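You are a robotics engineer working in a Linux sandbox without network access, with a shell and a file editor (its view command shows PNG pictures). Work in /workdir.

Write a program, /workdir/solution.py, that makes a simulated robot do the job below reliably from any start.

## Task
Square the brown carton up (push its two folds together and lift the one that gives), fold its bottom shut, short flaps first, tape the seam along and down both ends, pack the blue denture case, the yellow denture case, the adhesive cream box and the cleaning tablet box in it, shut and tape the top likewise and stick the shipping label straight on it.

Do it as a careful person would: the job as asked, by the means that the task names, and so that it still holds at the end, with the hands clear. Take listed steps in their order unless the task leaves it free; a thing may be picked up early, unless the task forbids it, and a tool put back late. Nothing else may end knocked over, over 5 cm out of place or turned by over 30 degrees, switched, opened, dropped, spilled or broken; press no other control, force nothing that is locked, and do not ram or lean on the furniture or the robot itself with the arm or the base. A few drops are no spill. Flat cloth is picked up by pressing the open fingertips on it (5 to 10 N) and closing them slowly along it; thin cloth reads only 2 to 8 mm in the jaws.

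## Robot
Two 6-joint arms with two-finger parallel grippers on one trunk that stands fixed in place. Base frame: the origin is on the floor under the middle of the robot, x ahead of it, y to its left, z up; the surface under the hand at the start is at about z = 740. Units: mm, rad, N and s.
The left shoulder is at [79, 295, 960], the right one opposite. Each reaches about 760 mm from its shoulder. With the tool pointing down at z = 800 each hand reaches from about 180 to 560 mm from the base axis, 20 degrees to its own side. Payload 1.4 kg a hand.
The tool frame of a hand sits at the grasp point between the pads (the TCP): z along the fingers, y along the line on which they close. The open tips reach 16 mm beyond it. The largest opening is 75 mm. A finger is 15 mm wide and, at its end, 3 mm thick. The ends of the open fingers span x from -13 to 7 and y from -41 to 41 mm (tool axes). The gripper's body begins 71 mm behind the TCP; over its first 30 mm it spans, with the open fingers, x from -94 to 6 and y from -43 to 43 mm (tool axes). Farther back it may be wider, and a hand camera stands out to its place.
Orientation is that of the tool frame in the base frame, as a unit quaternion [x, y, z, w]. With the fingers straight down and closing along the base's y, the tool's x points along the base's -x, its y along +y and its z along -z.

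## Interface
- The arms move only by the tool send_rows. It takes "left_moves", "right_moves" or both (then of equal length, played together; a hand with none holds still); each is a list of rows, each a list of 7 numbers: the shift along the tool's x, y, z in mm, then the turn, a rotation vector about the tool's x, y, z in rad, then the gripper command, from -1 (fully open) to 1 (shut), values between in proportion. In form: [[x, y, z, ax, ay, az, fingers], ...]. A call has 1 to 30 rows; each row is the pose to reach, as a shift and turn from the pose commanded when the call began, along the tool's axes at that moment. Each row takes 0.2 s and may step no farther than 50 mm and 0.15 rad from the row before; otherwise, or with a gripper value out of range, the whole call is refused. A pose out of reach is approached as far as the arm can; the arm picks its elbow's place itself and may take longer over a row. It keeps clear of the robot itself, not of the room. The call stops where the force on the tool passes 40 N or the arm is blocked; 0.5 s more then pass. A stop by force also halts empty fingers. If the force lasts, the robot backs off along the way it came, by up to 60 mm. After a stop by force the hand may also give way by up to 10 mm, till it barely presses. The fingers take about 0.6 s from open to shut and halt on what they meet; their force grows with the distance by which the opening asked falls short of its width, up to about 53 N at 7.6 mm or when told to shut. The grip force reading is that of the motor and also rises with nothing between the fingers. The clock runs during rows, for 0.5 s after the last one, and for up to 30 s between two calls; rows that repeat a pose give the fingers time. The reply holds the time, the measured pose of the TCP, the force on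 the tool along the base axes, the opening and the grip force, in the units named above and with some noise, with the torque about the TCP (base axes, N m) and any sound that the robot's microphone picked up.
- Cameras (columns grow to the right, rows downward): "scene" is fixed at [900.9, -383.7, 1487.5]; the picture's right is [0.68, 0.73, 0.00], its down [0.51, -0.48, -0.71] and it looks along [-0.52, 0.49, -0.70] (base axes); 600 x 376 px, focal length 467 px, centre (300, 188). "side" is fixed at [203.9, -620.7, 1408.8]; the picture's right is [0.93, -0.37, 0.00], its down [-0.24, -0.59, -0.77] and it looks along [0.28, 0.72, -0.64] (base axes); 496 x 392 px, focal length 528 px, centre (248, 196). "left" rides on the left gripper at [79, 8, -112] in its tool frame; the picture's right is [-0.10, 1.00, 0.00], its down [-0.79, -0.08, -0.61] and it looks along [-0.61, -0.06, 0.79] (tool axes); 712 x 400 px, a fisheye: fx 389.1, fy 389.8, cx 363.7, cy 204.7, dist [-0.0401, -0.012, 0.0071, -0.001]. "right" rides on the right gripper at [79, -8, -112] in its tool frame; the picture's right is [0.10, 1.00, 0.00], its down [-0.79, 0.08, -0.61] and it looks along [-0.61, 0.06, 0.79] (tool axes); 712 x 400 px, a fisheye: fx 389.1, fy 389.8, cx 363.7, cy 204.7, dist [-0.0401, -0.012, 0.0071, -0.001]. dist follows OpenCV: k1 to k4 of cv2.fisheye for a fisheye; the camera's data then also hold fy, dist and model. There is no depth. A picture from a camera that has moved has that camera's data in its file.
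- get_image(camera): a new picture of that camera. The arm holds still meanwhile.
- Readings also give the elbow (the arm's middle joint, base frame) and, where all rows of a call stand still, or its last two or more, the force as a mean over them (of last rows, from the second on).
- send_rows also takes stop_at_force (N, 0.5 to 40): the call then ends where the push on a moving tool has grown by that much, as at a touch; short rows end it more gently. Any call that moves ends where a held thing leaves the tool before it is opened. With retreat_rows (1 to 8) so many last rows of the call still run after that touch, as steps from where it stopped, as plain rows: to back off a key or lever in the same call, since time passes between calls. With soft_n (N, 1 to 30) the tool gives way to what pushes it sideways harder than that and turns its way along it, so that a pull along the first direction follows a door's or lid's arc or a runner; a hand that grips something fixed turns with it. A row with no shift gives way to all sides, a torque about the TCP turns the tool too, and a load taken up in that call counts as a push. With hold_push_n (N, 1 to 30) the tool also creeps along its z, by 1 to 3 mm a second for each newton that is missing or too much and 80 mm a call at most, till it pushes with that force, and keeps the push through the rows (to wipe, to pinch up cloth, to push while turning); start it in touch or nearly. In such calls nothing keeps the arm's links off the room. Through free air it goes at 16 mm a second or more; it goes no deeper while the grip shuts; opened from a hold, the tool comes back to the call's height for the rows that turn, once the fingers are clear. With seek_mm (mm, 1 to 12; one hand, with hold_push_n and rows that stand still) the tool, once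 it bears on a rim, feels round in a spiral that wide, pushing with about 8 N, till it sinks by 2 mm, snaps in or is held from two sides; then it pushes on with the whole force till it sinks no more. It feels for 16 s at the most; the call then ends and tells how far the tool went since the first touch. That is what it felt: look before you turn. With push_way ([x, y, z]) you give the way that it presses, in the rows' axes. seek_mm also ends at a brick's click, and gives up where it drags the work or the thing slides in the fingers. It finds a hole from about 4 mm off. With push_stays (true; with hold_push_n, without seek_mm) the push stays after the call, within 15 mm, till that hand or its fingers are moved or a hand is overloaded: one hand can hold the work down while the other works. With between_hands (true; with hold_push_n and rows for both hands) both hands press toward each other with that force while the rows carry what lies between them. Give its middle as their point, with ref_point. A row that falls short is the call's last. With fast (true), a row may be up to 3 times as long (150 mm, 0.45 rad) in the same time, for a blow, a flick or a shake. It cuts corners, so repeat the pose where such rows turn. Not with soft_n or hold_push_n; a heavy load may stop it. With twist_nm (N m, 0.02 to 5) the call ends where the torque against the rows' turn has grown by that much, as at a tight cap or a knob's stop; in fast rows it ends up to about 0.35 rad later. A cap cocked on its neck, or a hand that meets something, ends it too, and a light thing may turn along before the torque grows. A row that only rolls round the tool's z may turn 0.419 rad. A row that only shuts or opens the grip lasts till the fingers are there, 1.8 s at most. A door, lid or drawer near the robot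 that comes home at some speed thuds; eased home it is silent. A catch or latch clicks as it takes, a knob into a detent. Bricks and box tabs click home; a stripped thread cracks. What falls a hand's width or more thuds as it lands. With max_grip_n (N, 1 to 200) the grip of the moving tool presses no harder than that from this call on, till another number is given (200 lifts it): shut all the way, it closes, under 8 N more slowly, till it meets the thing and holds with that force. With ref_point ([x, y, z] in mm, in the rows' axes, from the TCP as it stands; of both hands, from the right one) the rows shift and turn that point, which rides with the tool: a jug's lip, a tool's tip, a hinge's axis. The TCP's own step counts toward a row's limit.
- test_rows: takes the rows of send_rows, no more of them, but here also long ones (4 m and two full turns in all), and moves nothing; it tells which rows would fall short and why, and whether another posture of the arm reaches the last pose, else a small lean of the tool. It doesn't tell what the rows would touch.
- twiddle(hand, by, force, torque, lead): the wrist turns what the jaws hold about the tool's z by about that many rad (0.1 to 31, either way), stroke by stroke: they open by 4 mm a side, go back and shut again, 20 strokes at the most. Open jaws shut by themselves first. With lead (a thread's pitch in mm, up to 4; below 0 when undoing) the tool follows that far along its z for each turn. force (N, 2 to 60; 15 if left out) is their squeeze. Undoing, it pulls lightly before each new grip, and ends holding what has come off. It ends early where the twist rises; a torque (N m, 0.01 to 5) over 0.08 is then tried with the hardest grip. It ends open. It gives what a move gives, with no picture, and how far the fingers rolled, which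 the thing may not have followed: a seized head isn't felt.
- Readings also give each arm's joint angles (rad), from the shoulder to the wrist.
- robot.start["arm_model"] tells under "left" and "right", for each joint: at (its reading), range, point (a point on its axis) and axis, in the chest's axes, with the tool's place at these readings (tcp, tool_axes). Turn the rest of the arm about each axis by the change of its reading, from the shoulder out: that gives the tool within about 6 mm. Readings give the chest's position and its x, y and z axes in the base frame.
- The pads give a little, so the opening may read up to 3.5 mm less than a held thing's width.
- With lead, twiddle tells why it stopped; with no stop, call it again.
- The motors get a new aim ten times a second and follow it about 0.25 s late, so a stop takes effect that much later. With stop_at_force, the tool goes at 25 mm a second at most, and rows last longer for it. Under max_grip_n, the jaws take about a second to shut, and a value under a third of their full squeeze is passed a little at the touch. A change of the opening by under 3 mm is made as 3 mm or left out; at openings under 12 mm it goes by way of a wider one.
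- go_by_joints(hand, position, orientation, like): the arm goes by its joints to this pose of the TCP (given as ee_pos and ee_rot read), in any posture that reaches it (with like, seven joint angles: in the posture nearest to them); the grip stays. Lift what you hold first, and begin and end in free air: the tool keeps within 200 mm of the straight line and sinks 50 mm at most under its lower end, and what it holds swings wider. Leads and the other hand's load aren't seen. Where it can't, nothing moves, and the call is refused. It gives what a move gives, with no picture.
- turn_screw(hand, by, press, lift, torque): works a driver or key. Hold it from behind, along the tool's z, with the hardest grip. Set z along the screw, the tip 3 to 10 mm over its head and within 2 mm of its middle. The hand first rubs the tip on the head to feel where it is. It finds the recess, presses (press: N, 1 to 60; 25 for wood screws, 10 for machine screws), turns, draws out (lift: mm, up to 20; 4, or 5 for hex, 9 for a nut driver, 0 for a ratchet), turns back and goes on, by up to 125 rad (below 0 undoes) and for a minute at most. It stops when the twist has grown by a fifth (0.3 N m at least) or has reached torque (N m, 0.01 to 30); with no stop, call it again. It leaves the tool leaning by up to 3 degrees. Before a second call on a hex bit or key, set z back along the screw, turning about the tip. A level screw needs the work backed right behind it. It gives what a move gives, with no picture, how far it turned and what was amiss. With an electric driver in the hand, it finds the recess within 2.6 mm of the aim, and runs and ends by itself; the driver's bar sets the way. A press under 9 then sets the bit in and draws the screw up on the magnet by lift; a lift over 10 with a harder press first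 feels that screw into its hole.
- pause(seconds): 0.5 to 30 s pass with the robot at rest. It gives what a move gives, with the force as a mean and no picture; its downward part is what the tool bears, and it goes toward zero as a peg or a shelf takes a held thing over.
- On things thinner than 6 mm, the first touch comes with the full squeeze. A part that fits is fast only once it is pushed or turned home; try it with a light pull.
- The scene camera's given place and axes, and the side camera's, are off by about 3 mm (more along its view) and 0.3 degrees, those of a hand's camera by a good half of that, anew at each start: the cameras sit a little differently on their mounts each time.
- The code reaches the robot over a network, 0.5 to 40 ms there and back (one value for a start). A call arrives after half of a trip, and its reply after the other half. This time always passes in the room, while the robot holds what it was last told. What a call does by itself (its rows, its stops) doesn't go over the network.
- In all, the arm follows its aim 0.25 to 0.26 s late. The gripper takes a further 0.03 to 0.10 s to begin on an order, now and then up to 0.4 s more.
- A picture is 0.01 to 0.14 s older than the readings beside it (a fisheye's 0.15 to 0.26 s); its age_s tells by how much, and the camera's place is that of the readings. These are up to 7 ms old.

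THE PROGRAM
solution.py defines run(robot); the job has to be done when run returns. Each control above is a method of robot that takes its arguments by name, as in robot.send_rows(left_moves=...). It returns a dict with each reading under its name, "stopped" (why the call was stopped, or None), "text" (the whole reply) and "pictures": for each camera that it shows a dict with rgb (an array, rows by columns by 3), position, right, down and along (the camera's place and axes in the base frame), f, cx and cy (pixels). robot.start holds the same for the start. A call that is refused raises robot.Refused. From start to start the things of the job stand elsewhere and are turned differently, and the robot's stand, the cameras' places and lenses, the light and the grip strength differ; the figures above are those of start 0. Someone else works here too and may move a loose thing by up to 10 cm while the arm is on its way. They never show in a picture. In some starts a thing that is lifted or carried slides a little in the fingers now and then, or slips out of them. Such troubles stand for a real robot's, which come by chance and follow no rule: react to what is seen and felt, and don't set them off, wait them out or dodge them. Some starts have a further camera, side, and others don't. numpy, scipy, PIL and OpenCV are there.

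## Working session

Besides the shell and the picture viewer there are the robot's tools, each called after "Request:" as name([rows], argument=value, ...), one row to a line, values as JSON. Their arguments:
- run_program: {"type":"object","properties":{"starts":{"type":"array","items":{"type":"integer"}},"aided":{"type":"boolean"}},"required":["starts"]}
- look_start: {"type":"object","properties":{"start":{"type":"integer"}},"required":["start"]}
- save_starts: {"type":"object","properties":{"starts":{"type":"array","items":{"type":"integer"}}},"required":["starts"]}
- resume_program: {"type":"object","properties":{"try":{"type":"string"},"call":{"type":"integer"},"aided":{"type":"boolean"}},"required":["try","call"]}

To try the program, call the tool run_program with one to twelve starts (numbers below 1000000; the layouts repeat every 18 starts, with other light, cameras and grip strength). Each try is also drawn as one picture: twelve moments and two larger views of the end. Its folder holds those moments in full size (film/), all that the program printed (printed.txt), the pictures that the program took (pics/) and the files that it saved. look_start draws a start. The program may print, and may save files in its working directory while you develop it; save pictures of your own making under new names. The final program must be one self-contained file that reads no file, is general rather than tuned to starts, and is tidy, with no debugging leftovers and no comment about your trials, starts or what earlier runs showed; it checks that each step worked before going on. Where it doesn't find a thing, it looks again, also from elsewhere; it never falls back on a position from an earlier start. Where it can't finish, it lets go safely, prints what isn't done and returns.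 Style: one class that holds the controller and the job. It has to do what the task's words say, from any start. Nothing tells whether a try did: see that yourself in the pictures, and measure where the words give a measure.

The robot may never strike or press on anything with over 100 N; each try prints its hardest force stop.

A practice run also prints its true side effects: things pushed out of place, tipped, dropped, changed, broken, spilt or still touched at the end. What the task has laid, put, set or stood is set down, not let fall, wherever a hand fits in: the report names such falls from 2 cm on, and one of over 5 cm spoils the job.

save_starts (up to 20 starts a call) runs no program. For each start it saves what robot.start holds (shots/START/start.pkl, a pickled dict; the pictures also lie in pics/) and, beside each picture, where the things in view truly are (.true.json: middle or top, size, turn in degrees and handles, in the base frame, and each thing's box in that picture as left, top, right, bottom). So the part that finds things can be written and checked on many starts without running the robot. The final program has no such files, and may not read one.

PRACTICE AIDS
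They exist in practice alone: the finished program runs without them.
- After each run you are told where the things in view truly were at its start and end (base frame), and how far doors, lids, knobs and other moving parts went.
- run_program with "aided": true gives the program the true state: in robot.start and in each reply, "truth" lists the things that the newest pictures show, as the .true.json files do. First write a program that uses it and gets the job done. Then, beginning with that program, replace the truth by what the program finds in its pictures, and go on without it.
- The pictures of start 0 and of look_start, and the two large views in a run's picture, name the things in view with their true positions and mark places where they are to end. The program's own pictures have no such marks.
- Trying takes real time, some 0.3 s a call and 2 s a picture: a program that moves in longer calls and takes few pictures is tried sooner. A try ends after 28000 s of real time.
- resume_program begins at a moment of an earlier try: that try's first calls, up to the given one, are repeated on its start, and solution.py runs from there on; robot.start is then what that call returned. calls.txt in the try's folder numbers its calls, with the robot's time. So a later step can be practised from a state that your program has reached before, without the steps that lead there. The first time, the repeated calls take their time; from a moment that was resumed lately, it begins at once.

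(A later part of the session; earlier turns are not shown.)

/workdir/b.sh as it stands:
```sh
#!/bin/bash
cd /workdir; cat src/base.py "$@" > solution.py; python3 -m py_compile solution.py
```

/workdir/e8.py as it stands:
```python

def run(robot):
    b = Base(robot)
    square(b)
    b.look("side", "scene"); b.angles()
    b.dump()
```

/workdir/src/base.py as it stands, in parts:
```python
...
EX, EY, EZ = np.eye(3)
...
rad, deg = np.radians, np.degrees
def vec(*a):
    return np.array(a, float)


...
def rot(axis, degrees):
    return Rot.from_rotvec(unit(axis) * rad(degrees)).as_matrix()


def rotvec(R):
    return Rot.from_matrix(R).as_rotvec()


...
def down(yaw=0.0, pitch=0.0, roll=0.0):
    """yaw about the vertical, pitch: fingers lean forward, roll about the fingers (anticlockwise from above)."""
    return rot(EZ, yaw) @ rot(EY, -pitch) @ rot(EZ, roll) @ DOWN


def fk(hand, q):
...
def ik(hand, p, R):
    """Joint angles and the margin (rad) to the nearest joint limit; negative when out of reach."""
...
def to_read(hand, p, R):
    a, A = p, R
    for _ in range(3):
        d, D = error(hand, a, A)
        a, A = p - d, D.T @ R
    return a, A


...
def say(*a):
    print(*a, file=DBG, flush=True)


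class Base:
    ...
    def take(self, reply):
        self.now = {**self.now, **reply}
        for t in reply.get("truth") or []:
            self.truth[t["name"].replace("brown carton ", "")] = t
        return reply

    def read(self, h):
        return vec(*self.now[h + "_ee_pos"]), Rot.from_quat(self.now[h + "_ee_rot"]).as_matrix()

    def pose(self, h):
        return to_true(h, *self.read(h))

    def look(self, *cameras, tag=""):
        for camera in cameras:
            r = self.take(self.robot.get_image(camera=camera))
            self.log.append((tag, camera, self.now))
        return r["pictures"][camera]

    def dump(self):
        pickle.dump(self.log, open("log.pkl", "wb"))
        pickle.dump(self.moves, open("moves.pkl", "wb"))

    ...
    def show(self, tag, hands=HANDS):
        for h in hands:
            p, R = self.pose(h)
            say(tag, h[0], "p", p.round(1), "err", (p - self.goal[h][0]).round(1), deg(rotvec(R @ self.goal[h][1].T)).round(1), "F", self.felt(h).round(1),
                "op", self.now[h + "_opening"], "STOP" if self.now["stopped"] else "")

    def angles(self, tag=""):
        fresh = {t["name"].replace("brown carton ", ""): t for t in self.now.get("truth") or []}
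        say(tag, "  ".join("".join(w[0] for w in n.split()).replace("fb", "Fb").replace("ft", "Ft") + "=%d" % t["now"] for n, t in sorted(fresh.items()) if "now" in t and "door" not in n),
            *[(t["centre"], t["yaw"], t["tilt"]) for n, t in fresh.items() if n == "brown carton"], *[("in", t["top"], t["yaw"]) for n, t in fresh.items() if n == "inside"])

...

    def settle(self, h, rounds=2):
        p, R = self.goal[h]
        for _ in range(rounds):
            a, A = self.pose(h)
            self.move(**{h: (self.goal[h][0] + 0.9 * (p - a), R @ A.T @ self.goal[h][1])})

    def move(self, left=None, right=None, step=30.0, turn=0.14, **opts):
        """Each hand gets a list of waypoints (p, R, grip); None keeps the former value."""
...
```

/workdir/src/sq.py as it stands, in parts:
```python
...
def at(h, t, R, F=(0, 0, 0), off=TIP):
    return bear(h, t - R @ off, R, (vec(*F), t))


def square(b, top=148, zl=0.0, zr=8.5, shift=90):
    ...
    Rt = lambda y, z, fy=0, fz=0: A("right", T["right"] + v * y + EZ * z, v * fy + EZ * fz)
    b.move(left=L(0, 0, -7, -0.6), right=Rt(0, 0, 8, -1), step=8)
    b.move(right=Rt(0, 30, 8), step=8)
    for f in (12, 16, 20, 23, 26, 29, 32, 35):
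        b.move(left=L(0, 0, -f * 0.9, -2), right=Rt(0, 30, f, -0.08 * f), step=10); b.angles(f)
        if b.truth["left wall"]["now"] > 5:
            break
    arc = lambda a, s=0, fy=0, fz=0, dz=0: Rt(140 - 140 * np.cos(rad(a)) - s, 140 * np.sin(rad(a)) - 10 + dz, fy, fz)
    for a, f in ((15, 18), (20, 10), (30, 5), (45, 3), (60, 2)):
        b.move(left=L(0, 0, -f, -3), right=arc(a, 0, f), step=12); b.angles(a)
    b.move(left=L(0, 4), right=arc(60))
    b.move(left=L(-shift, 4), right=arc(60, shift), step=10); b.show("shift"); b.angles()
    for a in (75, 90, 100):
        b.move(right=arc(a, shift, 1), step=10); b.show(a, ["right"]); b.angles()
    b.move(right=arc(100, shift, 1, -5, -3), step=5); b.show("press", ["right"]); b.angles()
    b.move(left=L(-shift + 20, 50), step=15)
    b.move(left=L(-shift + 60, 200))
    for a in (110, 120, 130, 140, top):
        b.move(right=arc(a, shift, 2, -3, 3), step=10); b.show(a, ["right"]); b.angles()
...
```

Request:
run_program(starts=[5], aided=true)

```text
start 5: the program ran to its end; ended at 50 s after 41 calls; force stops 0; side effects: none; picture: runs/018_start5/film.png
truly, at the start (base frame, mm): blue denture case middle [568.0, 219.0, 758.0], turned -82.0 degrees; brown carton inside top [348.0, 178.0, 813.0], turned -86.0 degrees; yellow denture case middle [569.0, 84.0, 758.0], turned 11.0 degrees; adhesive cream box middle [366.0, -171.0, 752.0], turned 144.0 degrees; cleaning tablet box middle [573.0, -31.0, 757.0], turned -102.0 degrees; shipping label middle [530.0, -160.0, 815.0], turned -86.0 degrees; brown carton left bottom flap middle [308.0, 200.0, 748.0], turned to 0.0 degrees (shut 90.0, open 0.0); brown carton left wall middle [388.0, 206.0, 748.0], turned to 2.0 degrees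 (shut 90.0, open 0.0); brown carton front bottom flap middle [306.0, 175.0, 742.0], turned to 0.0 degrees (shut 90.0, open 0.0); brown carton left top flap middle [468.0, 211.0, 748.0], turned to 0.0 degrees (shut 90.0, open 0.0); brown carton front top flap middle [474.0, 187.0, 742.0], turned to 0.0 degrees (shut 90.0, open 0.0); brown carton back bottom flap middle [316.0, 35.0, 751.0], turned to 0.0 degrees (shut 90.0, open 0.0); brown carton back wall middle [400.0, 41.0, 751.0], turned to 178.0 degrees (shut 90.0, open 0.0); red tape gun middle [418.0, 395.0, 769.0], turned 9.0 degrees; brown carton right bottom flap middle [322.0, 10.0, 744.0], turned to -0.0 degrees (shut 90.0, open 0.0); brown carton right wall middle [402.0, 16.0, 744.0], turned to 2.0 degrees (shut 90.0, open 0.0)
truly, at the end (base frame, mm): blue denture case middle [568.0, 219.0, 758.0], turned -82.0 degrees; brown carton inside top [304.0, 90.0, 813.0], turned -77.0 degrees; yellow denture case middle [569.0, 84.0, 758.0], turned 11.0 degrees; adhesive cream box middle [370.0, -181.0, 752.0], turned 150.0 degrees; cleaning tablet box middle [573.0, -31.0, 757.0], turned -102.0 degrees; shipping label middle [530.0, -160.0, 815.0], turned -86.0 degrees; brown carton back wall middle [378.0, -36.0, 751.0], turned to 178.0 degrees (shut 90.0, open 0.0); brown carton back top flap middle [459.0, -17.0, 751.0], turned to -1.1 degrees (shut 90.0, open 0.0); brown carton back bottom flap middle [296.0, -56.0, 750.0], turned to 0.2 degrees (shut 90.0, open 0.0); brown carton left top flap middle [417.0, 143.0, 748.0], turned to 0.3 degrees (shut 90.0, open 0.0); red tape gun middle [418.0, 395.0, 769.0], turned 9.0 degrees; brown carton left wall middle [340.0, 124.0, 748.0], turned to 2.0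 degrees (shut 90.0, open 0.0); brown carton front top flap middle [427.0, 119.0, 742.0], turned to 0.0 degrees (shut 90.0, open 0.0); brown carton front bottom flap middle [264.0, 81.0, 742.0], turned to 0.4 degrees (shut 90.0, open 0.0); brown carton left bottom flap middle [262.0, 106.0, 748.0], turned to 0.0 degrees (shut 90.0, open 0.0); label feeder middle [556.0, -158.0, 777.0], turned -86.0 degrees
truly, parts that move: brown carton left bottom flap turns from 90 (shut) to 0 (open) degrees: 0 at the start, 0 to 0 on the way, 0 at the end; brown carton left wall turns from 90 (shut) to 0 (open) degrees: 2 at the start, 2 to 11.7 on the way, 2 at the end; brown carton front bottom flap turns from 90 (shut) to 0 (open) degrees: 0 at the start, 0 to 0.4 on the way, 0.4 at the end; brown carton left top flap turns from 90 (shut) to 0 (open) degrees: 0 at the start, 0 to 0.4 on the way, 0.3 at the end; brown carton front top flap turns from 90 (shut) to 0 (open) degrees: 0 at the start, 0 to 0 on the way, 0 at the end; brown carton back bottom flap turns from 90 (shut) to 0 (open) degrees: 0 at the start, 0 to 0.2 on the way, 0.2 at the end; brown carton back wall turns from 90 (shut) to 0 (open) degrees: 178 at the start, 168.3 to 178 on the way, 178 at the end; brown carton right bottom flap turns from 90 (shut) to 0 (open) degrees: -0 at the start, -0 to 0.2 on the way, 0.2 at the end
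```

```bash
cd /workdir; cut -c1-170 runs/018_start5/dbg.txt | head -24
```

```text
tips {'left': array([388.  , 287.32, 738.93]), 'right': array([401.9 , -54.01, 752.58])} {'left': np.float64(737.9621542966529), 'right': np.float64(743.7890535850148)}
12 bbf=0  btf=0  bw=178  lbf=0  ltf=0  lw=2  rbf=0  rtf=0  rw=2 ('in', [347.0, 184.0, 820.0], -87.0)
16 bbf=0  btf=0  bw=169  lbf=0  ltf=0  lw=10  rbf=0  rtf=0  rw=10 ('in', [346.0, 180.0, 814.0], -87.0)
15 bbf=0  btf=0  bw=168  lbf=0  ltf=0  lw=11  rbf=0  rtf=0  rw=11 ('in', [346.0, 180.0, 814.0], -87.0)
20 bbf=0  btf=0  bw=168  lbf=0  ltf=0  lw=11  rbf=0  rtf=0  rw=11 ('in', [346.0, 180.0, 814.0], -87.0)
30 bbf=0  btf=0  bw=169  lbf=0  ltf=0  lw=10  rbf=0  rtf=0  rw=10 ('in', [346.0, 186.0, 821.0], -87.0)
45 bbf=0  btf=0  bw=169  lbf=0  ltf=0  lw=10  rbf=0  rtf=0  rw=10 ('in', [345.0, 192.0, 827.0], -88.0)
60 bbf=0  bw=170  Ftf=0  lbf=0  ltf=0  lw=10  rbf=0  rtf=0  rw=10 ('in', [345.0, 202.0, 834.0], -87.0)
shift l p [393.6 220.2 756.2] err [ 2.7 15.  -0.4] [ 3.3 -0.3  0.7] F [ 1.4 -6.1 -3.9] op 0.0 
shift r p [395.2 -67.3 878.4] err [-2.1  0.  -4. ] [-0.5  0.8 -0.3] F [-0.2 -0.7  1.7] op 26.4 
 bbf=0  btf=-1  bw=178  Ftf=0  lbf=0  ltf=0  lw=2  rbf=0  rtf=1  rw=2 ('in', [312.0, 97.0, 814.0], -79.0)
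75 r p [393.  -29.6 901.4] err [-2.  -1.4  2.6] [ 0.2 -0.5  0.6] F [ 0.4  0.8 -1.6] op 26.4 
 bbf=0  btf=-1  bw=178  Fbf=0  Ftf=0  lbf=0  ltf=0  lw=2  rtf=1  rw=2 ('in', [312.0, 97.0, 813.0], -79.0)
90 r p [390.2   6.5 906.4] err [-2.2 -1.6  2.6] [ 0.6 -0.5  0.5] F [ 0.2  0.4 -1.5] op 26.4 
 bbf=0  btf=-1  bw=178  Fbf=0  Ftf=0  lbf=0  ltf=0  lw=2  rtf=1  rw=2 ('in', [312.0, 97.0, 813.0], -79.0)
100 r p [389.1  31.3 904.5] err [-1.6 -1.3  2.7] [ 0.4 -0.4  0.5] F [ 0.3  0.5 -1.4] op 26.4 
 bbf=0  btf=-1  bw=178  Fbf=0  Ftf=0  lbf=0  ltf=0  lw=2  rtf=1  rw=2 ('in', [312.0, 97.0, 813.0], -79.0)
press r p [382.1  24.2 885.7] err [3.2 4.6 9. ] [ 1.6 -1.   0.3] F [ 0.4  0.3 -2.5] op 26.4 
 bbf=0  btf=-1  bw=178  Fbf=0  Ftf=0  lbf=0  ltf=0  lw=2  rtf=1  rw=2 ('in', [312.0, 97.0, 814.0], -79.0)
110 r p [380.6  52.6 891.1] err [-1.4 -1.6  3.9] [ 0.2 -0.1  0.5] F [ 0.6  1.1 -1.9] op 26.4 
 bbf=0  btf=-1  bw=178  Fbf=0  Ftf=0  lbf=0  ltf=0  lw=2  rtf=1  rw=2 ('in', [304.0, 90.0, 813.0], -77.0)
120 r p [376.8  74.  878.8] err [-3.6 -2.2  2.2] [-0.1  0.4  0.4] F [ 0.8  0.9 -1.5] op 26.4 
 bbf=0  btf=-1  bw=178  Fbf=0  Ftf=0  lbf=0  ltf=0  lw=2  rtf=1  rw=2 ('in', [304.0, 90.0, 813.0], -77.0)
130 r p [375.6  92.8 864.8] err [-3.2 -3.1  2.4] [-0.1  0.4  0.4] F [ 0.8  1.1 -1.7] op 26.4 
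```

View /workdir/runs/018_start5/film.png

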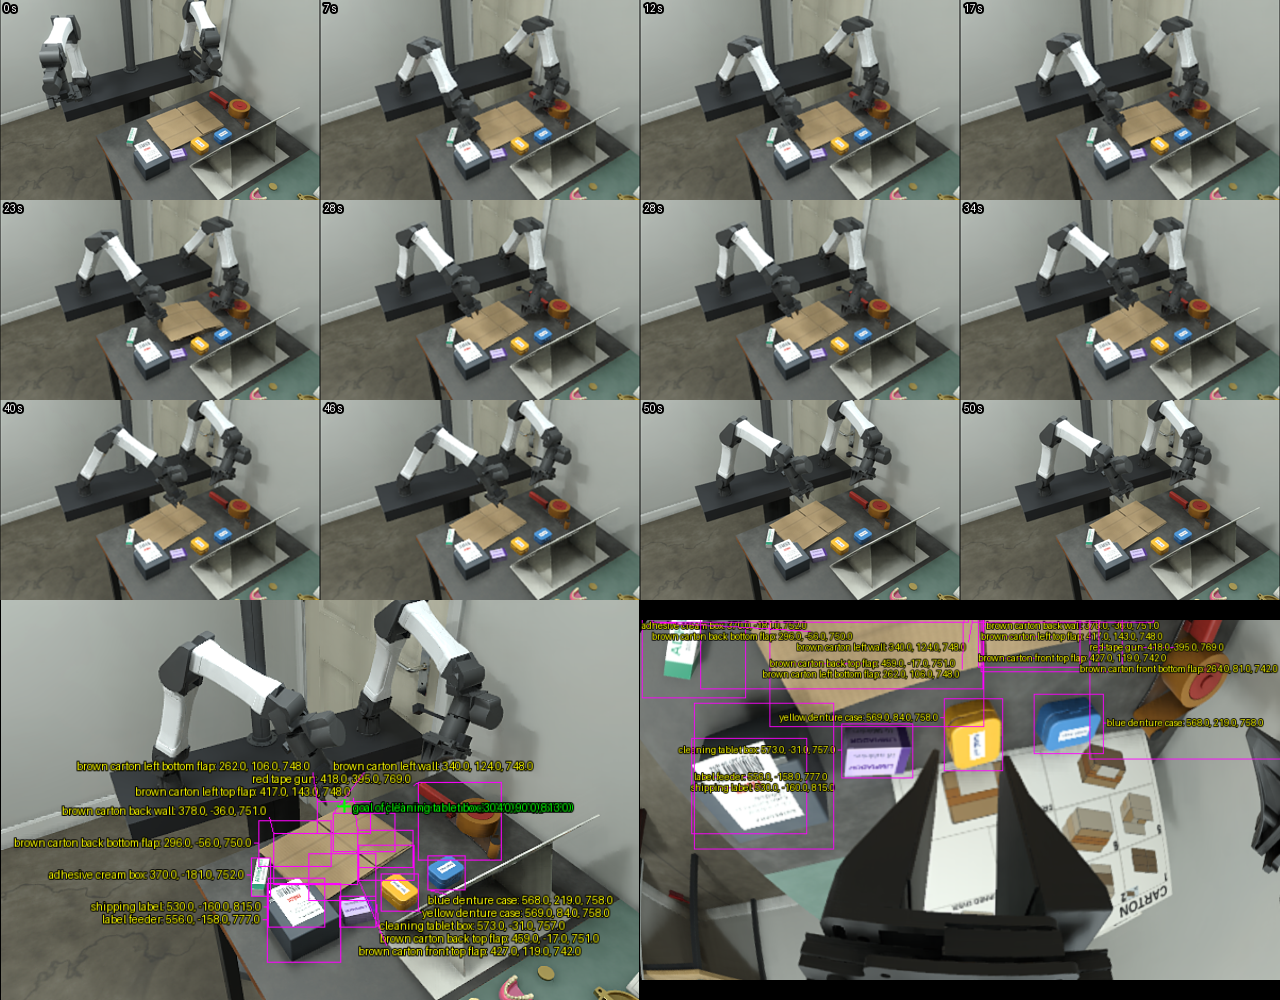

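```bash
cd /workdir; python3 - <<'EOF'
s=open('src/sq.py').read()
s=s.replace("""    for a, f in ((15, 18), (20, 10), (30, 5), (45, 3), (60, 2)):
        b.move(left=L(0, 0, -f, -3), right=arc(a, 0, f), step=12); b.angles(a)
""","""    for a, f in ((17, 19), (24, 17), (32, 13), (40, 9), (50, 6), (60, 3)):
        b.move(left=L(0, 0, -f, -3), right=arc(a, 0, f, -f * np.tan(rad(a / 3)), 5), step=12); b.angles(a); b.show(a, ["right"])
""")
open('src/sq.py','w').write(s)
EOF
./b.sh src/sq.py e8.py
```

```text
(no output)
```

Request:
run_program(starts=[5], aided=true)

```text
start 5: the program ran to its end; ended at 50 s after 42 calls; force stops 0; side effects: none; picture: runs/019_start5/film.png
truly, at the start (base frame, mm): blue denture case middle [568.0, 219.0, 758.0], turned -82.0 degrees; brown carton inside top [348.0, 178.0, 813.0], turned -86.0 degrees; yellow denture case middle [569.0, 84.0, 758.0], turned 11.0 degrees; adhesive cream box middle [366.0, -171.0, 752.0], turned 144.0 degrees; cleaning tablet box middle [573.0, -31.0, 757.0], turned -102.0 degrees; shipping label middle [530.0, -160.0, 815.0], turned -86.0 degrees; brown carton left bottom flap middle [308.0, 200.0, 748.0], turned to 0.0 degrees (shut 90.0, open 0.0); brown carton left wall middle [388.0, 206.0, 748.0], turned to 2.0 degrees (shut 90.0, open 0.0); brown carton front bottom flap middle [306.0, 175.0, 742.0], turned to 0.0 degrees (shut 90.0, open 0.0); brown carton left top flap middle [468.0, 211.0, 748.0], turned to 0.0 degrees (shut 90.0, open 0.0); brown carton front top flap middle [474.0, 187.0, 742.0], turned to 0.0 degrees (shut 90.0, open 0.0); brown carton back bottom flap middle [316.0, 35.0, 751.0], turned to 0.0 degrees (shut 90.0, open 0.0); brown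 carton back wall middle [400.0, 41.0, 751.0], turned to 178.0 degrees (shut 90.0, open 0.0); red tape gun middle [418.0, 395.0, 769.0], turned 9.0 degrees; brown carton right bottom flap middle [322.0, 10.0, 744.0], turned to -0.0 degrees (shut 90.0, open 0.0); brown carton right wall middle [402.0, 16.0, 744.0], turned to 2.0 degrees (shut 90.0, open 0.0)
truly, at the end (base frame, mm): brown carton middle [398.0, 115.0, 742.0], turned -86.0 degrees; blue denture case middle [568.0, 219.0, 758.0], turned -82.0 degrees; brown carton inside top [356.0, 112.0, 813.0], turned -86.0 degrees; yellow denture case middle [569.0, 84.0, 758.0], turned 11.0 degrees; adhesive cream box middle [366.0, -171.0, 752.0], turned 144.0 degrees; cleaning tablet box middle [573.0, -31.0, 757.0], turned -102.0 degrees; shipping label middle [530.0, -160.0, 815.0], turned -86.0 degrees; brown carton back wall middle [399.0, 101.0, 885.0], turned to 95.7 degrees (shut 90.0, open 0.0); brown carton right wall middle [405.0, 11.0, 813.0], turned to 84.3 degrees (shut 90.0, open 0.0); brown carton back bottom flap middle [315.0, 96.0, 885.0], turned to 0.0 degrees (shut 90.0, open 0.0); brown carton left wall middle [392.0, 205.0, 814.0], turned to 84.3 degrees (shut 90.0, open 0.0); brown carton right bottom flap middle [325.0, 6.0, 813.0], turned to -0.0 degrees (shut 90.0, open 0.0); brown carton back top flap middle [483.0, 107.0, 885.0], turned to 0.0 degrees (shut 90.0, open 0.0); brown carton left bottom flap middle [312.0, 199.0, 814.0], turned to 0.0 degrees (shut 90.0, open 0.0); brown carton right top flap middle [485.0, 17.0, 813.0], turned to -0.0 degrees (shut 90.0, open 0.0); brown carton left top flap middle [472.0, 210.0, 814.0], turned to 0.0 degrees (shut 90.0, open 0.0)
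truly, parts that move: brown carton left bottom flap turns from 90 (shut) to 0 (open) degrees: 0 at the start, 0 to 0 on the way, 0 at the end; brown carton left wall turns from 90 (shut) to 0 (open) degrees: 2 at the start, 2 to 135 on the way, 84.3 at the end; brown carton front bottom flap turns from 90 (shut) to 0 (open) degrees: 0 at the start, 0 to 0 on the way, 0 at the end; brown carton left top flap turns from 90 (shut) to 0 (open) degrees: 0 at the start, 0 to 0 on the way, 0 at the end; brown carton front top flap turns from 90 (shut) to 0 (open) degrees: 0 at the start, 0 to 0 on the way, 0 at the end; brown carton back bottom flap turns from 90 (shut) to 0 (open) degrees: 0 at the start, 0 to 0 on the way, 0 at the end; brown carton back wall turns from 90 (shut) to 0 (open) degrees: 178 at the start, 45 to 178 on the way, 95.7 at the end; brown carton right bottom flap turns from 90 (shut) to 0 (open) degrees: -0 at the start, -0 to -0 on the way, -0 at the end
```

```bash
cd /workdir; cat > d.sh <<'EOF'
#!/bin/bash
# latest run's dbg
d=$(ls -d /workdir/runs/*/ | sort | tail -${2:-1}); for x in $d; do echo $x; cut -c1-${1:-200} $x/dbg.txt; done
EOF
chmod +x d.sh; ./d.sh | sed -E 's/(bbf|btf|lbf|ltf|rbf|rtf|Fbf|Ftf)=-?[01] +//g'
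```

```text
/workdir/runs/019_start5/
tips {'left': array([385.99, 287.25, 738.94]), 'right': array([402.47, -53.18, 753.63])} {'left': np.float64(737.985839252706), 'right': np.float64(743.8136340727718)}
12 bw=178  lw=2  rw=2 ('in', [347.0, 185.0, 820.0], -87.0)
16 bw=169  lw=10  rw=10 ('in', [346.0, 180.0, 814.0], -87.0)
17 bw=168  lw=11  rw=11 ('in', [346.0, 180.0, 814.0], -87.0)
17 r p [390.3 -35.6 798.2] err [  7.1 -87.6 -62.3] [-19.3   2.6  -8.5] F [-2.7 17.1  2.8] op 27.9 
24 bw=163  lw=16  rw=16 ('in', [344.0, 181.0, 814.0], -89.0)
24 r p [383.9 -32.9 810.8] err [  0.8 -80.7 -56.2] [-18.1   3.3  -6.5] F [-1.4 16.1  1.7] op 27.7 
32 bw=153  lw=26  rw=26 ('in', [344.0, 181.0, 814.0], -88.0)
32 r p [384.3 -25.3 831.4] err [ -1.  -63.1 -38.8] [-13.8   2.5  -4.5] F [-0.6 13.  -0.3] op 27.4 
40 bw=146  lw=33  rw=33 ('in', [345.0, 181.0, 814.0], -88.0)
40 r p [385.3 -18.1 845.9] err [ -2.  -48.  -28.4] [-10.3   2.1  -2.5] F [-0.3  9.6 -0.1] op 27.2 
50 bw=136  lw=43  rw=43 ('in', [345.0, 180.0, 814.0], -88.0)
50 r p [386.3  -3.1 865.3] err [ -1.5 -35.6 -18.5] [-7.5  1.6 -1.8] F [ 0.1  7.2 -0.8] op 27.0 
60 bw=122  lw=57  rw=57 ('in', [346.0, 179.0, 814.0], -87.0)
60 r p [387.5  20.  886.5] err [ -1.2 -17.8  -5.5] [-3.1  0.2 -0.6] F [ 0.   3.8 -1.6] op 26.6 
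shift l p [392.8 218.7 755.6] err [ 3.9 13.6 -1. ] [ 2.4 -0.6  0.9] F [ 0.8 -4.9 -3.2] op 0.0 
shift r p [396.8 -73.6 876.1] err [-1.1 -7.1 -7.3] [-2.4  1.1 -0.8] F [-0.3  1.1  1.9] op 26.6 
 bw=134  lw=45  rw=45 ('in', [354.0, 110.0, 817.0], -88.0)
75 r p [395.8 -41.1 896.6] err [  0.3 -13.6  -3.2] [-2.2 -0.2 -0.6] F [-0.1  2.9 -1.3] op 26.6 
 bw=116  lw=63  rw=63 ('in', [354.0, 106.0, 816.0], -87.0)
90 r p [393.9  -0.6 906.5] err [ 1.  -9.6  1.7] [-1.4 -0.8 -0.2] F [ 0.1  2.8 -2.3] op 26.4 
 bw=97  lw=82  rw=82 ('in', [354.0, 104.0, 814.0], -87.0)
100 r p [392.9  26.8 908.9] err [ 1.7 -6.6  6.1] [-0.9 -0.8  0. ] F [ 0.7  3.2 -3.3] op 26.4 
 bw=86  lw=93  rw=93 ('in', [355.0, 103.0, 815.0], -87.0)
press r p [392.5  26.5 907.7] err [13.1  6.  30.1] [ 2.9 -4.  -0.1] F [ 1.   4.  -8.8] op 26.2 
 bw=86  lw=93  rw=93 ('in', [355.0, 103.0, 815.0], -87.0)
110 r p [389.8  58.  904.2] err [ 7.3  3.  16. ] [ 2.  -2.5 -0. ] F [-0.   1.6 -4.1] op 26.2 
 bw=73  lw=106  rw=106 ('in', [353.0, 103.0, 813.0], -86.0)
120 r p [387.2  81.8 896.2] err [ 6.2  4.8 18.6] [ 2.5 -2.2  0.2] F [ 0.4  1.7 -4.7] op 26.2 
 bw=63  lw=116  rw=116 ('in', [353.0, 103.0, 813.0], -86.0)
130 r p [384.2 104.5 883.3] err [ 4.8  7.6 19.9] [ 2.9 -2.   0.4] F [ 0.6  1.3 -4.6] op 26.2 
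 bw=52  lw=127  rw=127 ('in', [353.0, 103.0, 813.0], -86.0)
140 r p [383.3 120.  871.1] err [ 5.3  6.1 25.1] [ 3.2 -1.7  0.5] F [ 1.5  2.8 -6.7] op 26.2 
 bw=45  lw=135  rw=135 ('in', [354.0, 104.0, 813.0], -86.0)
148 r p [387.4 133.5 870.6] err [10.4  8.3 40.4] [ 4.  -2.9  0.1] F [  2.2   5.5 -10.4] op 26.2 
 bw=45  lw=135  rw=135 ('in', [357.0, 117.0, 813.0], -86.0)
135 bw=49  lw=130  rw=130 ([398.0, 115.0, 742.0], -86.0, 0) ('in', [356.0, 112.0, 813.0], -86.0)
120 bw=65  lw=114  rw=114 ([398.0, 115.0, 742.0], -86.0, 0) ('in', [356.0, 112.0, 813.0], -86.0)
105 bw=81  lw=98  rw=98 ([398.0, 115.0, 742.0], -86.0, 0) ('in', [356.0, 112.0, 813.0], -86.0)
90 bw=95  lw=84  rw=84 ([398.0, 115.0, 742.0], -86.0, 0) ('in', [356.0, 112.0, 813.0], -86.0)
free bw=95  lw=84  rw=84 ([398.0, 115.0, 742.0], -86.0, 0) ('in', [356.0, 112.0, 813.0], -86.0)
 bw=95  lw=84  rw=84 ([398.0, 115.0, 742.0], -86.0, 0) ('in', [356.0, 112.0, 813.0], -86.0)
```

```bash
cd /workdir; tail -4 runs/019_start5/calls.txt
python3 - <<'EOF'
s=open('src/base.py').read()
if 'def sync' not in s:
    s=s.replace('''    def settle(self''','''    def sync(self, h, p=None, R=None):
        a, A = self.pose(h)
        p, R = a if p is None else p, A if R is None else R
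        a, A = to_read(h, p, R)
        self.take(self.robot.go_by_joints(hand=h, position=[*map(float, a)], orientation=[*map(float, Rot.from_matrix(A).as_quat())]))
        self.goal[h], self.cmd[h] = (p, R), (a, A)

    def wait(self, s):
        self.take(self.robot.pause(seconds=s))

    def settle(self''')
open('src/base.py','w').write(s)
EOF
cat > e12.py <<'EOF'

def run(robot):
    b = Base(robot)
    b.sync("left"); b.sync("right"); b.look("side"); b.look("scene")
    c = vec(399, 103, 740); u = rot(EZ, 4) @ EX; v = rot(EZ, 4) @ EY
    RL = rot(u, -25) @ down(4, 0)
    b.move(right=(vec(300, -50, 960), down(4, 30), 1))
    b.move(left=at("left", c + u * 15 + v * 65 + EZ * 180, RL) + (1,))
    b.move(left=at("left", c + u * 15 + v * 65 + EZ * 146, RL, (0, 0, -7)), step=8)
    RR = rot(EZ, 35) @ down(4, 55)
    P = lambda th, r=52: at("right", c + v * -50 + u * (-48 - r * np.cos(rad(th)) - 3) + EZ * (146 - r * np.sin(rad(th))), RR)
    b.move(right=P(-30))
    b.move(right=P(0), step=8)
    def test(th, hold):
        b.move(right=[P(a) for a in range(0, th + 1, 15)], step=10); b.show(th, ["right"]); b.angles("held")
        if hold:
            b.wait(hold); b.angles("held")
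        b.move(right=[P(a) for a in range(th, -1, -15)], step=15); b.angles("free")
        b.wait(5); b.angles("5s")
    test(60, 0); test(105, 0); test(105, 10); test(150, 0); test(150, 10)
    b.look("side")
    b.wait(30); b.angles("30s")
    b.dump()
EOF
./b.sh src/sq.py e12.py
```

```text
39 48.4 s send_rows
40 50.1 s send_rows
41 50.1 s get_image
42 50.1 s get_image
```

Request:
resume_program(try="runs/019_start5", call=40, aided=true)

```text
start 5: the program ran to its end; ended at 157 s after 28 calls; force stops 0; side effects: none; picture: runs/020_start5/film.png
truly, at the start (base frame, mm): blue denture case middle [568.0, 219.0, 758.0], turned -82.0 degrees; brown carton inside top [348.0, 178.0, 813.0], turned -86.0 degrees; yellow denture case middle [569.0, 84.0, 758.0], turned 11.0 degrees; adhesive cream box middle [366.0, -171.0, 752.0], turned 144.0 degrees; cleaning tablet box middle [573.0, -31.0, 757.0], turned -102.0 degrees; shipping label middle [530.0, -160.0, 815.0], turned -86.0 degrees; brown carton left bottom flap middle [308.0, 200.0, 748.0], turned to 0.0 degrees (shut 90.0, open 0.0); brown carton left wall middle [388.0, 206.0, 748.0], turned to 2.0 degrees (shut 90.0, open 0.0); brown carton front bottom flap middle [306.0, 175.0, 742.0], turned to 0.0 degrees (shut 90.0, open 0.0); brown carton left top flap middle [468.0, 211.0, 748.0], turned to 0.0 degrees (shut 90.0, open 0.0); brown carton front top flap middle [474.0, 187.0, 742.0], turned to 0.0 degrees (shut 90.0, open 0.0); brown carton back bottom flap middle [316.0, 35.0, 751.0], turned to 0.0 degrees (shut 90.0, open 0.0); brown carton back wall middle [400.0, 41.0, 751.0], turned to 178.0 degrees (shut 90.0, open 0.0); red tape gun middle [418.0,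 395.0, 769.0], turned 9.0 degrees; brown carton right bottom flap middle [322.0, 10.0, 744.0], turned to -0.0 degrees (shut 90.0, open 0.0); brown carton right wall middle [402.0, 16.0, 744.0], turned to 2.0 degrees (shut 90.0, open 0.0)
truly, at the end (base frame, mm): brown carton middle [400.0, 127.0, 742.0], turned -88.0 degrees; blue denture case middle [568.0, 219.0, 758.0], turned -82.0 degrees; brown carton inside top [357.0, 126.0, 813.0], turned -88.0 degrees; yellow denture case middle [569.0, 84.0, 758.0], turned 11.0 degrees; adhesive cream box middle [366.0, -171.0, 752.0], turned 144.0 degrees; cleaning tablet box middle [573.0, -31.0, 757.0], turned -102.0 degrees; shipping label middle [530.0, -160.0, 815.0], turned -86.0 degrees; brown carton back bottom flap middle [319.0, 24.0, 842.0], turned to 1.4 degrees (shut 90.0, open 0.0); brown carton left wall middle [398.0, 173.0, 794.0], turned to 43.9 degrees (shut 90.0, open 0.0); brown carton right bottom flap middle [325.0, -22.0, 791.0], turned to -0.1 degrees (shut 90.0, open 0.0); brown carton back wall middle [403.0, 27.0, 843.0], turned to 136.1 degrees (shut 90.0, open 0.0); brown carton left top flap middle [478.0, 176.0, 794.0], turned to 0.0 degrees (shut 90.0, open 0.0); brown carton left bottom flap middle [318.0, 171.0, 794.0], turned to 0.0 degrees (shut 90.0, open 0.0); brown carton right wall middle [404.0, -19.0, 791.0], turned to 43.9 degrees (shut 90.0, open 0.0); brown carton front bottom flap middle [316.0, 125.0, 742.0], turned to 0.0 degrees (shut 90.0, open 0.0); brown carton back top flap middle [487.0, 30.0, 843.0], turned to 0.0 degrees (shut 90.0, open 0.0)
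truly, parts that move: brown carton left bottom flap turns from 90 (shut) to 0 (open) degrees: 0 at the start, 0 to 0 on the way, 0 at the end; brown carton left wall turns from 90 (shut) to 0 (open) degrees: 2 at the start, 2 to 135 on the way, 43.9 at the end; brown carton front bottom flap turns from 90 (shut) to 0 (open) degrees: 0 at the start, 0 to 0 on the way, 0 at the end; brown carton left top flap turns from 90 (shut) to 0 (open) degrees: 0 at the start, 0 to 0 on the way, 0 at the end; brown carton front top flap turns from 90 (shut) to 0 (open) degrees: 0 at the start, 0 to 0 on the way, 0 at the end; brown carton back bottom flap turns from 90 (shut) to 0 (open) degrees: 0 at the start, 0 to 7 on the way, 1.4 at the end; brown carton back wall turns from 90 (shut) to 0 (open) degrees: 178 at the start, 45 to 178 on the way, 136.1 at the end; brown carton right bottom flap turns from 90 (shut) to 0 (open) degrees: -0 at the start, -0.1 to -0 on the way, -0.1 at the end
```

```bash
cd /workdir; cat > d.sh <<'EOF'
#!/bin/bash
d=$(ls -d /workdir/runs/*/ | sort | tail -${2:-1}); for x in $d; do echo $x; sed -E 's/(bbf|btf|lbf|ltf|rbf|rtf|Fbf|Ftf)=-?[01] +//g; s/(bw|rw)=[0-9]+ +//g; s/  +/ /g; s/\.0([],])/\1/g' $x/dbg.txt | cut -c1-${1:-200}; done
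EOF
./d.sh
```

```text
/workdir/runs/020_start5/
60 r p [329.1 69.2 905.1] err [13.6 29.7 55. ] [10.7 -5.8 -0.2] F [ 4.1 3.3 -9.7] op 0.0 
held bbf=5 lw=83 ([398, 115, 742], -86, 0) ('in', [356, 112, 813], -86.0)
TEXT right hand out of reach, approached as far as the arm can: row 4 (row 4: the arm would meet the robot's body; short by 9.0 mm and 0.0 rad)
STOPPED None
free bbf=7 lw=83 ([398, 115, 742], -86, 0) ('in', [356, 112, 813], -86.0)
5s bbf=7 lw=82 ([398, 115, 742], -86, 0) ('in', [356, 112, 813], -86.0)
TEXT right hand out of reach, approached as far as the arm can: row 1 (row 1: the arm would meet the robot's body; short by 10.0 mm and 0.052 rad)
STOPPED None
105 r p [306.3 60.5 904.2] err [0. 0. 0.] [0. 0. 0.] F [0. 0. 0.] op 0.0 
held bbf=7 lw=82 ([398, 115, 742], -86, 0) ('in', [356, 112, 813], -86.0)
TEXT right hand out of reach, approached as far as the arm can: row 10 (row 10: the arm would meet the robot's body; short by 9.0 mm and 0.0 rad)
STOPPED None
free lw=23 ([400, 127, 742], -88, 0) ('in', [357, 126, 813], -88.0)
5s lw=23 ([400, 127, 742], -88, 0) ('in', [357, 126, 813], -88.0)
TEXT right hand out of reach, approached as far as the arm can: row 1 (row 1: the arm would meet the robot's body; short by 7.0 mm and 0.017 rad)
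STOPPED None
105 r p [299.6 14.6 827.1] err [0. 0. 0.] [0. 0. 0.] F [0. 0. 0.] op 0.0 
held lw=23 ([400, 127, 742], -88, 0) ('in', [357, 126, 813], -88.0)
held lw=23 ([400, 127, 742], -88, 0) ('in', [357, 126, 813], -88.0)
TEXT right hand out of reach, approached as far as the arm can: row 11 (row 11: the arm would meet the robot's body; short by 15.0 mm and 0.0 rad)
STOPPED None
free lw=43 ([400, 127, 742], -88, 0) ('in', [358, 126, 813], -88.0)
5s lw=43 ([400, 127, 742], -88, 0) ('in', [358, 126, 813], -88.0)
TEXT right hand out of reach, approached as far as the arm can: row 1 (row 1: the arm would meet the robot's body; short by 7.0 mm and 0.0 rad)
STOPPED None
150 r p [298.3 37.9 866.3] err [0. 0. 0.] [0. 0. 0.] F [0. 0. 0.] op 0.0 
held lw=43 ([400, 127, 742], -88, 0) ('in', [358, 126, 813], -88.0)
TEXT right hand out of reach, approached as far as the arm can: row 14 (row 14: the arm would meet the robot's body; short by 4.0 mm and 0.0 rad)
STOPPED None
free lw=43 ([400, 127, 742], -88, 0) ('in', [358, 126, 813], -88.0)
5s lw=43 ([400, 127, 742], -88, 0) ('in', [358, 126, 813], -88.0)
TEXT right hand out of reach, approached as far as the arm can: row 1 (row 1: the arm would meet the robot's body; short by 5.0 mm and 0.0 rad)
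STOPPED None
150 r p [297.5 38.5 867.7] err [0. 0. 0.] [0. 0. 0.] F [0. 0. 0.] op 0.0 
held lw=43 ([400, 127, 742], -88, 0) ('in', [358, 126, 813], -88.0)
held lw=43 ([400, 127, 742], -88, 0) ('in', [358, 126, 813], -88.0)
free lw=43 ([400, 127, 742], -88, 0) ('in', [357, 126, 813], -88.0)
5s lw=43 ([400, 127, 742], -88, 0) ('in', [357, 126, 813], -88.0)
30s lw=43 ([400, 127, 742], -88, 0) ('in', [357, 126, 813], -88.0)
```

```bash
cd /workdir; cat > e13.py <<'EOF'

def probe(b, h, qs):
    p0, R0 = b.cmd[h]
    rows = []
    for q in qs:
        p, R = fk(h, q)[:2]
        rows.append([*map(float, R0.T @ (p - p0)), *map(float, rotvec(R0.T @ R)), -1.0])
    try:
        return b.robot.test_rows(**{h + "_moves": rows})["text"]
    except b.robot.Refused as e:
        return "REFUSED " + str(e)


def run(robot):
    b = Base(robot)
    rng = np.random.default_rng(0)
    b.sync("left", vec(250, 420, 1100), down(20, 30))
    b.sync("right", vec(350, -150, 1000), down(30, 20))
    out = []
    q0 = ik("right", *b.cmd["right"])[0]
    while len(out) < 500:
        p = vec(rng.uniform(150, 420), rng.uniform(-250, 200), rng.uniform(780, 1100))
        R = down(rng.uniform(-30, 110), rng.uniform(0, 95), rng.uniform(-110, 110))
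        q, m = ik("right", p, R)
        if m < 0.05:
            continue
        qs = [q0 + (q - q0) * k / 10 for k in range(1, 11)]
        out.append((qs, probe(b, "right", qs)))
        if len(out) < 12:
            say(p, deg(q), out[-1][1])
    pickle.dump(out, open("probe.pkl", "wb"))
EOF
./b.sh e13.py
```

```text
(no output)
```

Request:
run_program(starts=[5], aided=true)

```text
start 5: the program ran to its end; ended at 11 s after 502 calls; force stops 0; side effects: none; picture: runs/021_start5/film.png
truly, at the start (base frame, mm): blue denture case middle [568.0, 219.0, 758.0], turned -82.0 degrees; brown carton inside top [348.0, 178.0, 813.0], turned -86.0 degrees; yellow denture case middle [569.0, 84.0, 758.0], turned 11.0 degrees; adhesive cream box middle [366.0, -171.0, 752.0], turned 144.0 degrees; cleaning tablet box middle [573.0, -31.0, 757.0], turned -102.0 degrees; shipping label middle [530.0, -160.0, 815.0], turned -86.0 degrees; brown carton left bottom flap middle [308.0, 200.0, 748.0], turned to 0.0 degrees (shut 90.0, open 0.0); brown carton left wall middle [388.0, 206.0, 748.0], turned to 2.0 degrees (shut 90.0, open 0.0); brown carton front bottom flap middle [306.0, 175.0, 742.0], turned to 0.0 degrees (shut 90.0, open 0.0); brown carton left top flap middle [468.0, 211.0, 748.0], turned to 0.0 degrees (shut 90.0, open 0.0); brown carton front top flap middle [474.0, 187.0, 742.0], turned to 0.0 degrees (shut 90.0, open 0.0); brown carton back bottom flap middle [316.0, 35.0, 751.0], turned to 0.0 degrees (shut 90.0, open 0.0); brown carton back wall middle [400.0, 41.0, 751.0], turned to 178.0 degrees (shut 90.0, open 0.0); red tape gun middle [418.0, 395.0, 769.0], turned 9.0 degrees; brown carton right bottom flap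 middle [322.0, 10.0, 744.0], turned to -0.0 degrees (shut 90.0, open 0.0); brown carton right wall middle [402.0, 16.0, 744.0], turned to 2.0 degrees (shut 90.0, open 0.0)
truly, at the end (base frame, mm): blue denture case middle [568.0, 219.0, 758.0], turned -82.0 degrees; brown carton inside top [348.0, 178.0, 813.0], turned -86.0 degrees; yellow denture case middle [569.0, 84.0, 758.0], turned 11.0 degrees; adhesive cream box middle [366.0, -171.0, 752.0], turned 144.0 degrees; cleaning tablet box middle [573.0, -31.0, 757.0], turned -102.0 degrees; shipping label middle [530.0, -160.0, 815.0], turned -86.0 degrees; door lever middle [9.0, 511.0, 1021.0], turned to -0.0 degrees (shut 0.0, open 40.0); brown carton right bottom flap middle [322.0, 10.0, 744.0], turned to -0.0 degrees (shut 90.0, open 0.0); label feeder middle [556.0, -158.0, 777.0], turned -86.0 degrees; brown carton right wall middle [402.0, 16.0, 744.0], turned to 2.0 degrees (shut 90.0, open 0.0); brown carton back bottom flap middle [316.0, 35.0, 751.0], turned to 0.0 degrees (shut 90.0, open 0.0); brown carton back wall middle [400.0, 41.0, 751.0], turned to 178.0 degrees (shut 90.0, open 0.0); brown carton back top flap middle [484.0, 47.0, 751.0], turned to 0.0 degrees (shut 90.0, open 0.0); red tape gun middle [418.0, 395.0, 769.0], turned 9.0 degrees; brown carton left bottom flap middle [308.0, 200.0, 748.0], turned to 0.0 degrees (shut 90.0, open 0.0); brown carton front bottom flap middle [306.0, 175.0, 742.0], turned to 0.0 degrees (shut 90.0, open 0.0)
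truly, parts that move: brown carton left bottom flap turns from 90 (shut) to 0 (open) degrees: 0 at the start, 0 to 0 on the way, 0 at the end; brown carton left wall turns from 90 (shut) to 0 (open) degrees: 2 at the start, 2 to 2 on the way, 2 at the end; brown carton front bottom flap turns from 90 (shut) to 0 (open) degrees: 0 at the start, 0 to 0 on the way, 0 at the end; brown carton left top flap turns from 90 (shut) to 0 (open) degrees: 0 at the start, 0 to 0 on the way, 0 at the end; brown carton front top flap turns from 90 (shut) to 0 (open) degrees: 0 at the start, 0 to 0 on the way, 0 at the end; brown carton back bottom flap turns from 90 (shut) to 0 (open) degrees: 0 at the start, 0 to 0 on the way, 0 at the end; brown carton back wall turns from 90 (shut) to 0 (open) degrees: 178 at the start, 178 to 178 on the way, 178 at the end; brown carton right bottom flap turns from 90 (shut) to 0 (open) degrees: -0 at the start, -0 to -0 on the way, -0 at the end
```

```bash
cd /workdir; ./d.sh 420 | head -16
```

```text
/workdir/runs/021_start5/
[ 321.98 -128.6 793.11] [ 64.12 49.62 119.1 19.2 167.14 7.32] every row is in reach
[313.79 78.27 953.96] [ 34.46 29.82 118.66 -29.47 26.49 83. ] every row is in reach
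[ 381.5 -234.89 1013.49] [ 27.92 -32.72 157.43 -25.17 122.96 -3.89] every row is in reach
[230.92 -59.79 789.06] [ 80.93 33.58 126.75 26.79 153.49 65.56] right hand would fall short: row 7, 8, 9, 10 (row 7: the arm would meet the robot's body; short by 3.0 mm and 0.017 rad; no clear posture reaches the last pose from here)
[335.88 -74.99 823.23] [ 23.17 16.11 140.23 -14.91 55.46 6.33] every row is in reach
[ 281.18 150.27 1078.89] [ 72.32 19.63 72.39 47.54 129.93 76.17] every row is in reach
[310.46 -97.94 905.32] [ 37.09 3.44 118.05 46.54 71.92 -82.73] every row is in reach
[ 240.75 -182.37 924.11] [ 11.58 -11.94 131.58 52.49 69.49 30.08] every row is in reach
[ 259.23 -160.67 809.04] [ 38.7 -8.2 158.79 1.61 84.07 -48.92] every row is in reach
[268.9 179.57 939.97] [ 82.52 34.05 96.27 4.72 133.15 -74.52] every row is in reach
[ 406.21 -42.98 1022.47] [ 42.58 -2.42 113.54 18.64 92.26 -60.99] every row is in reach
```

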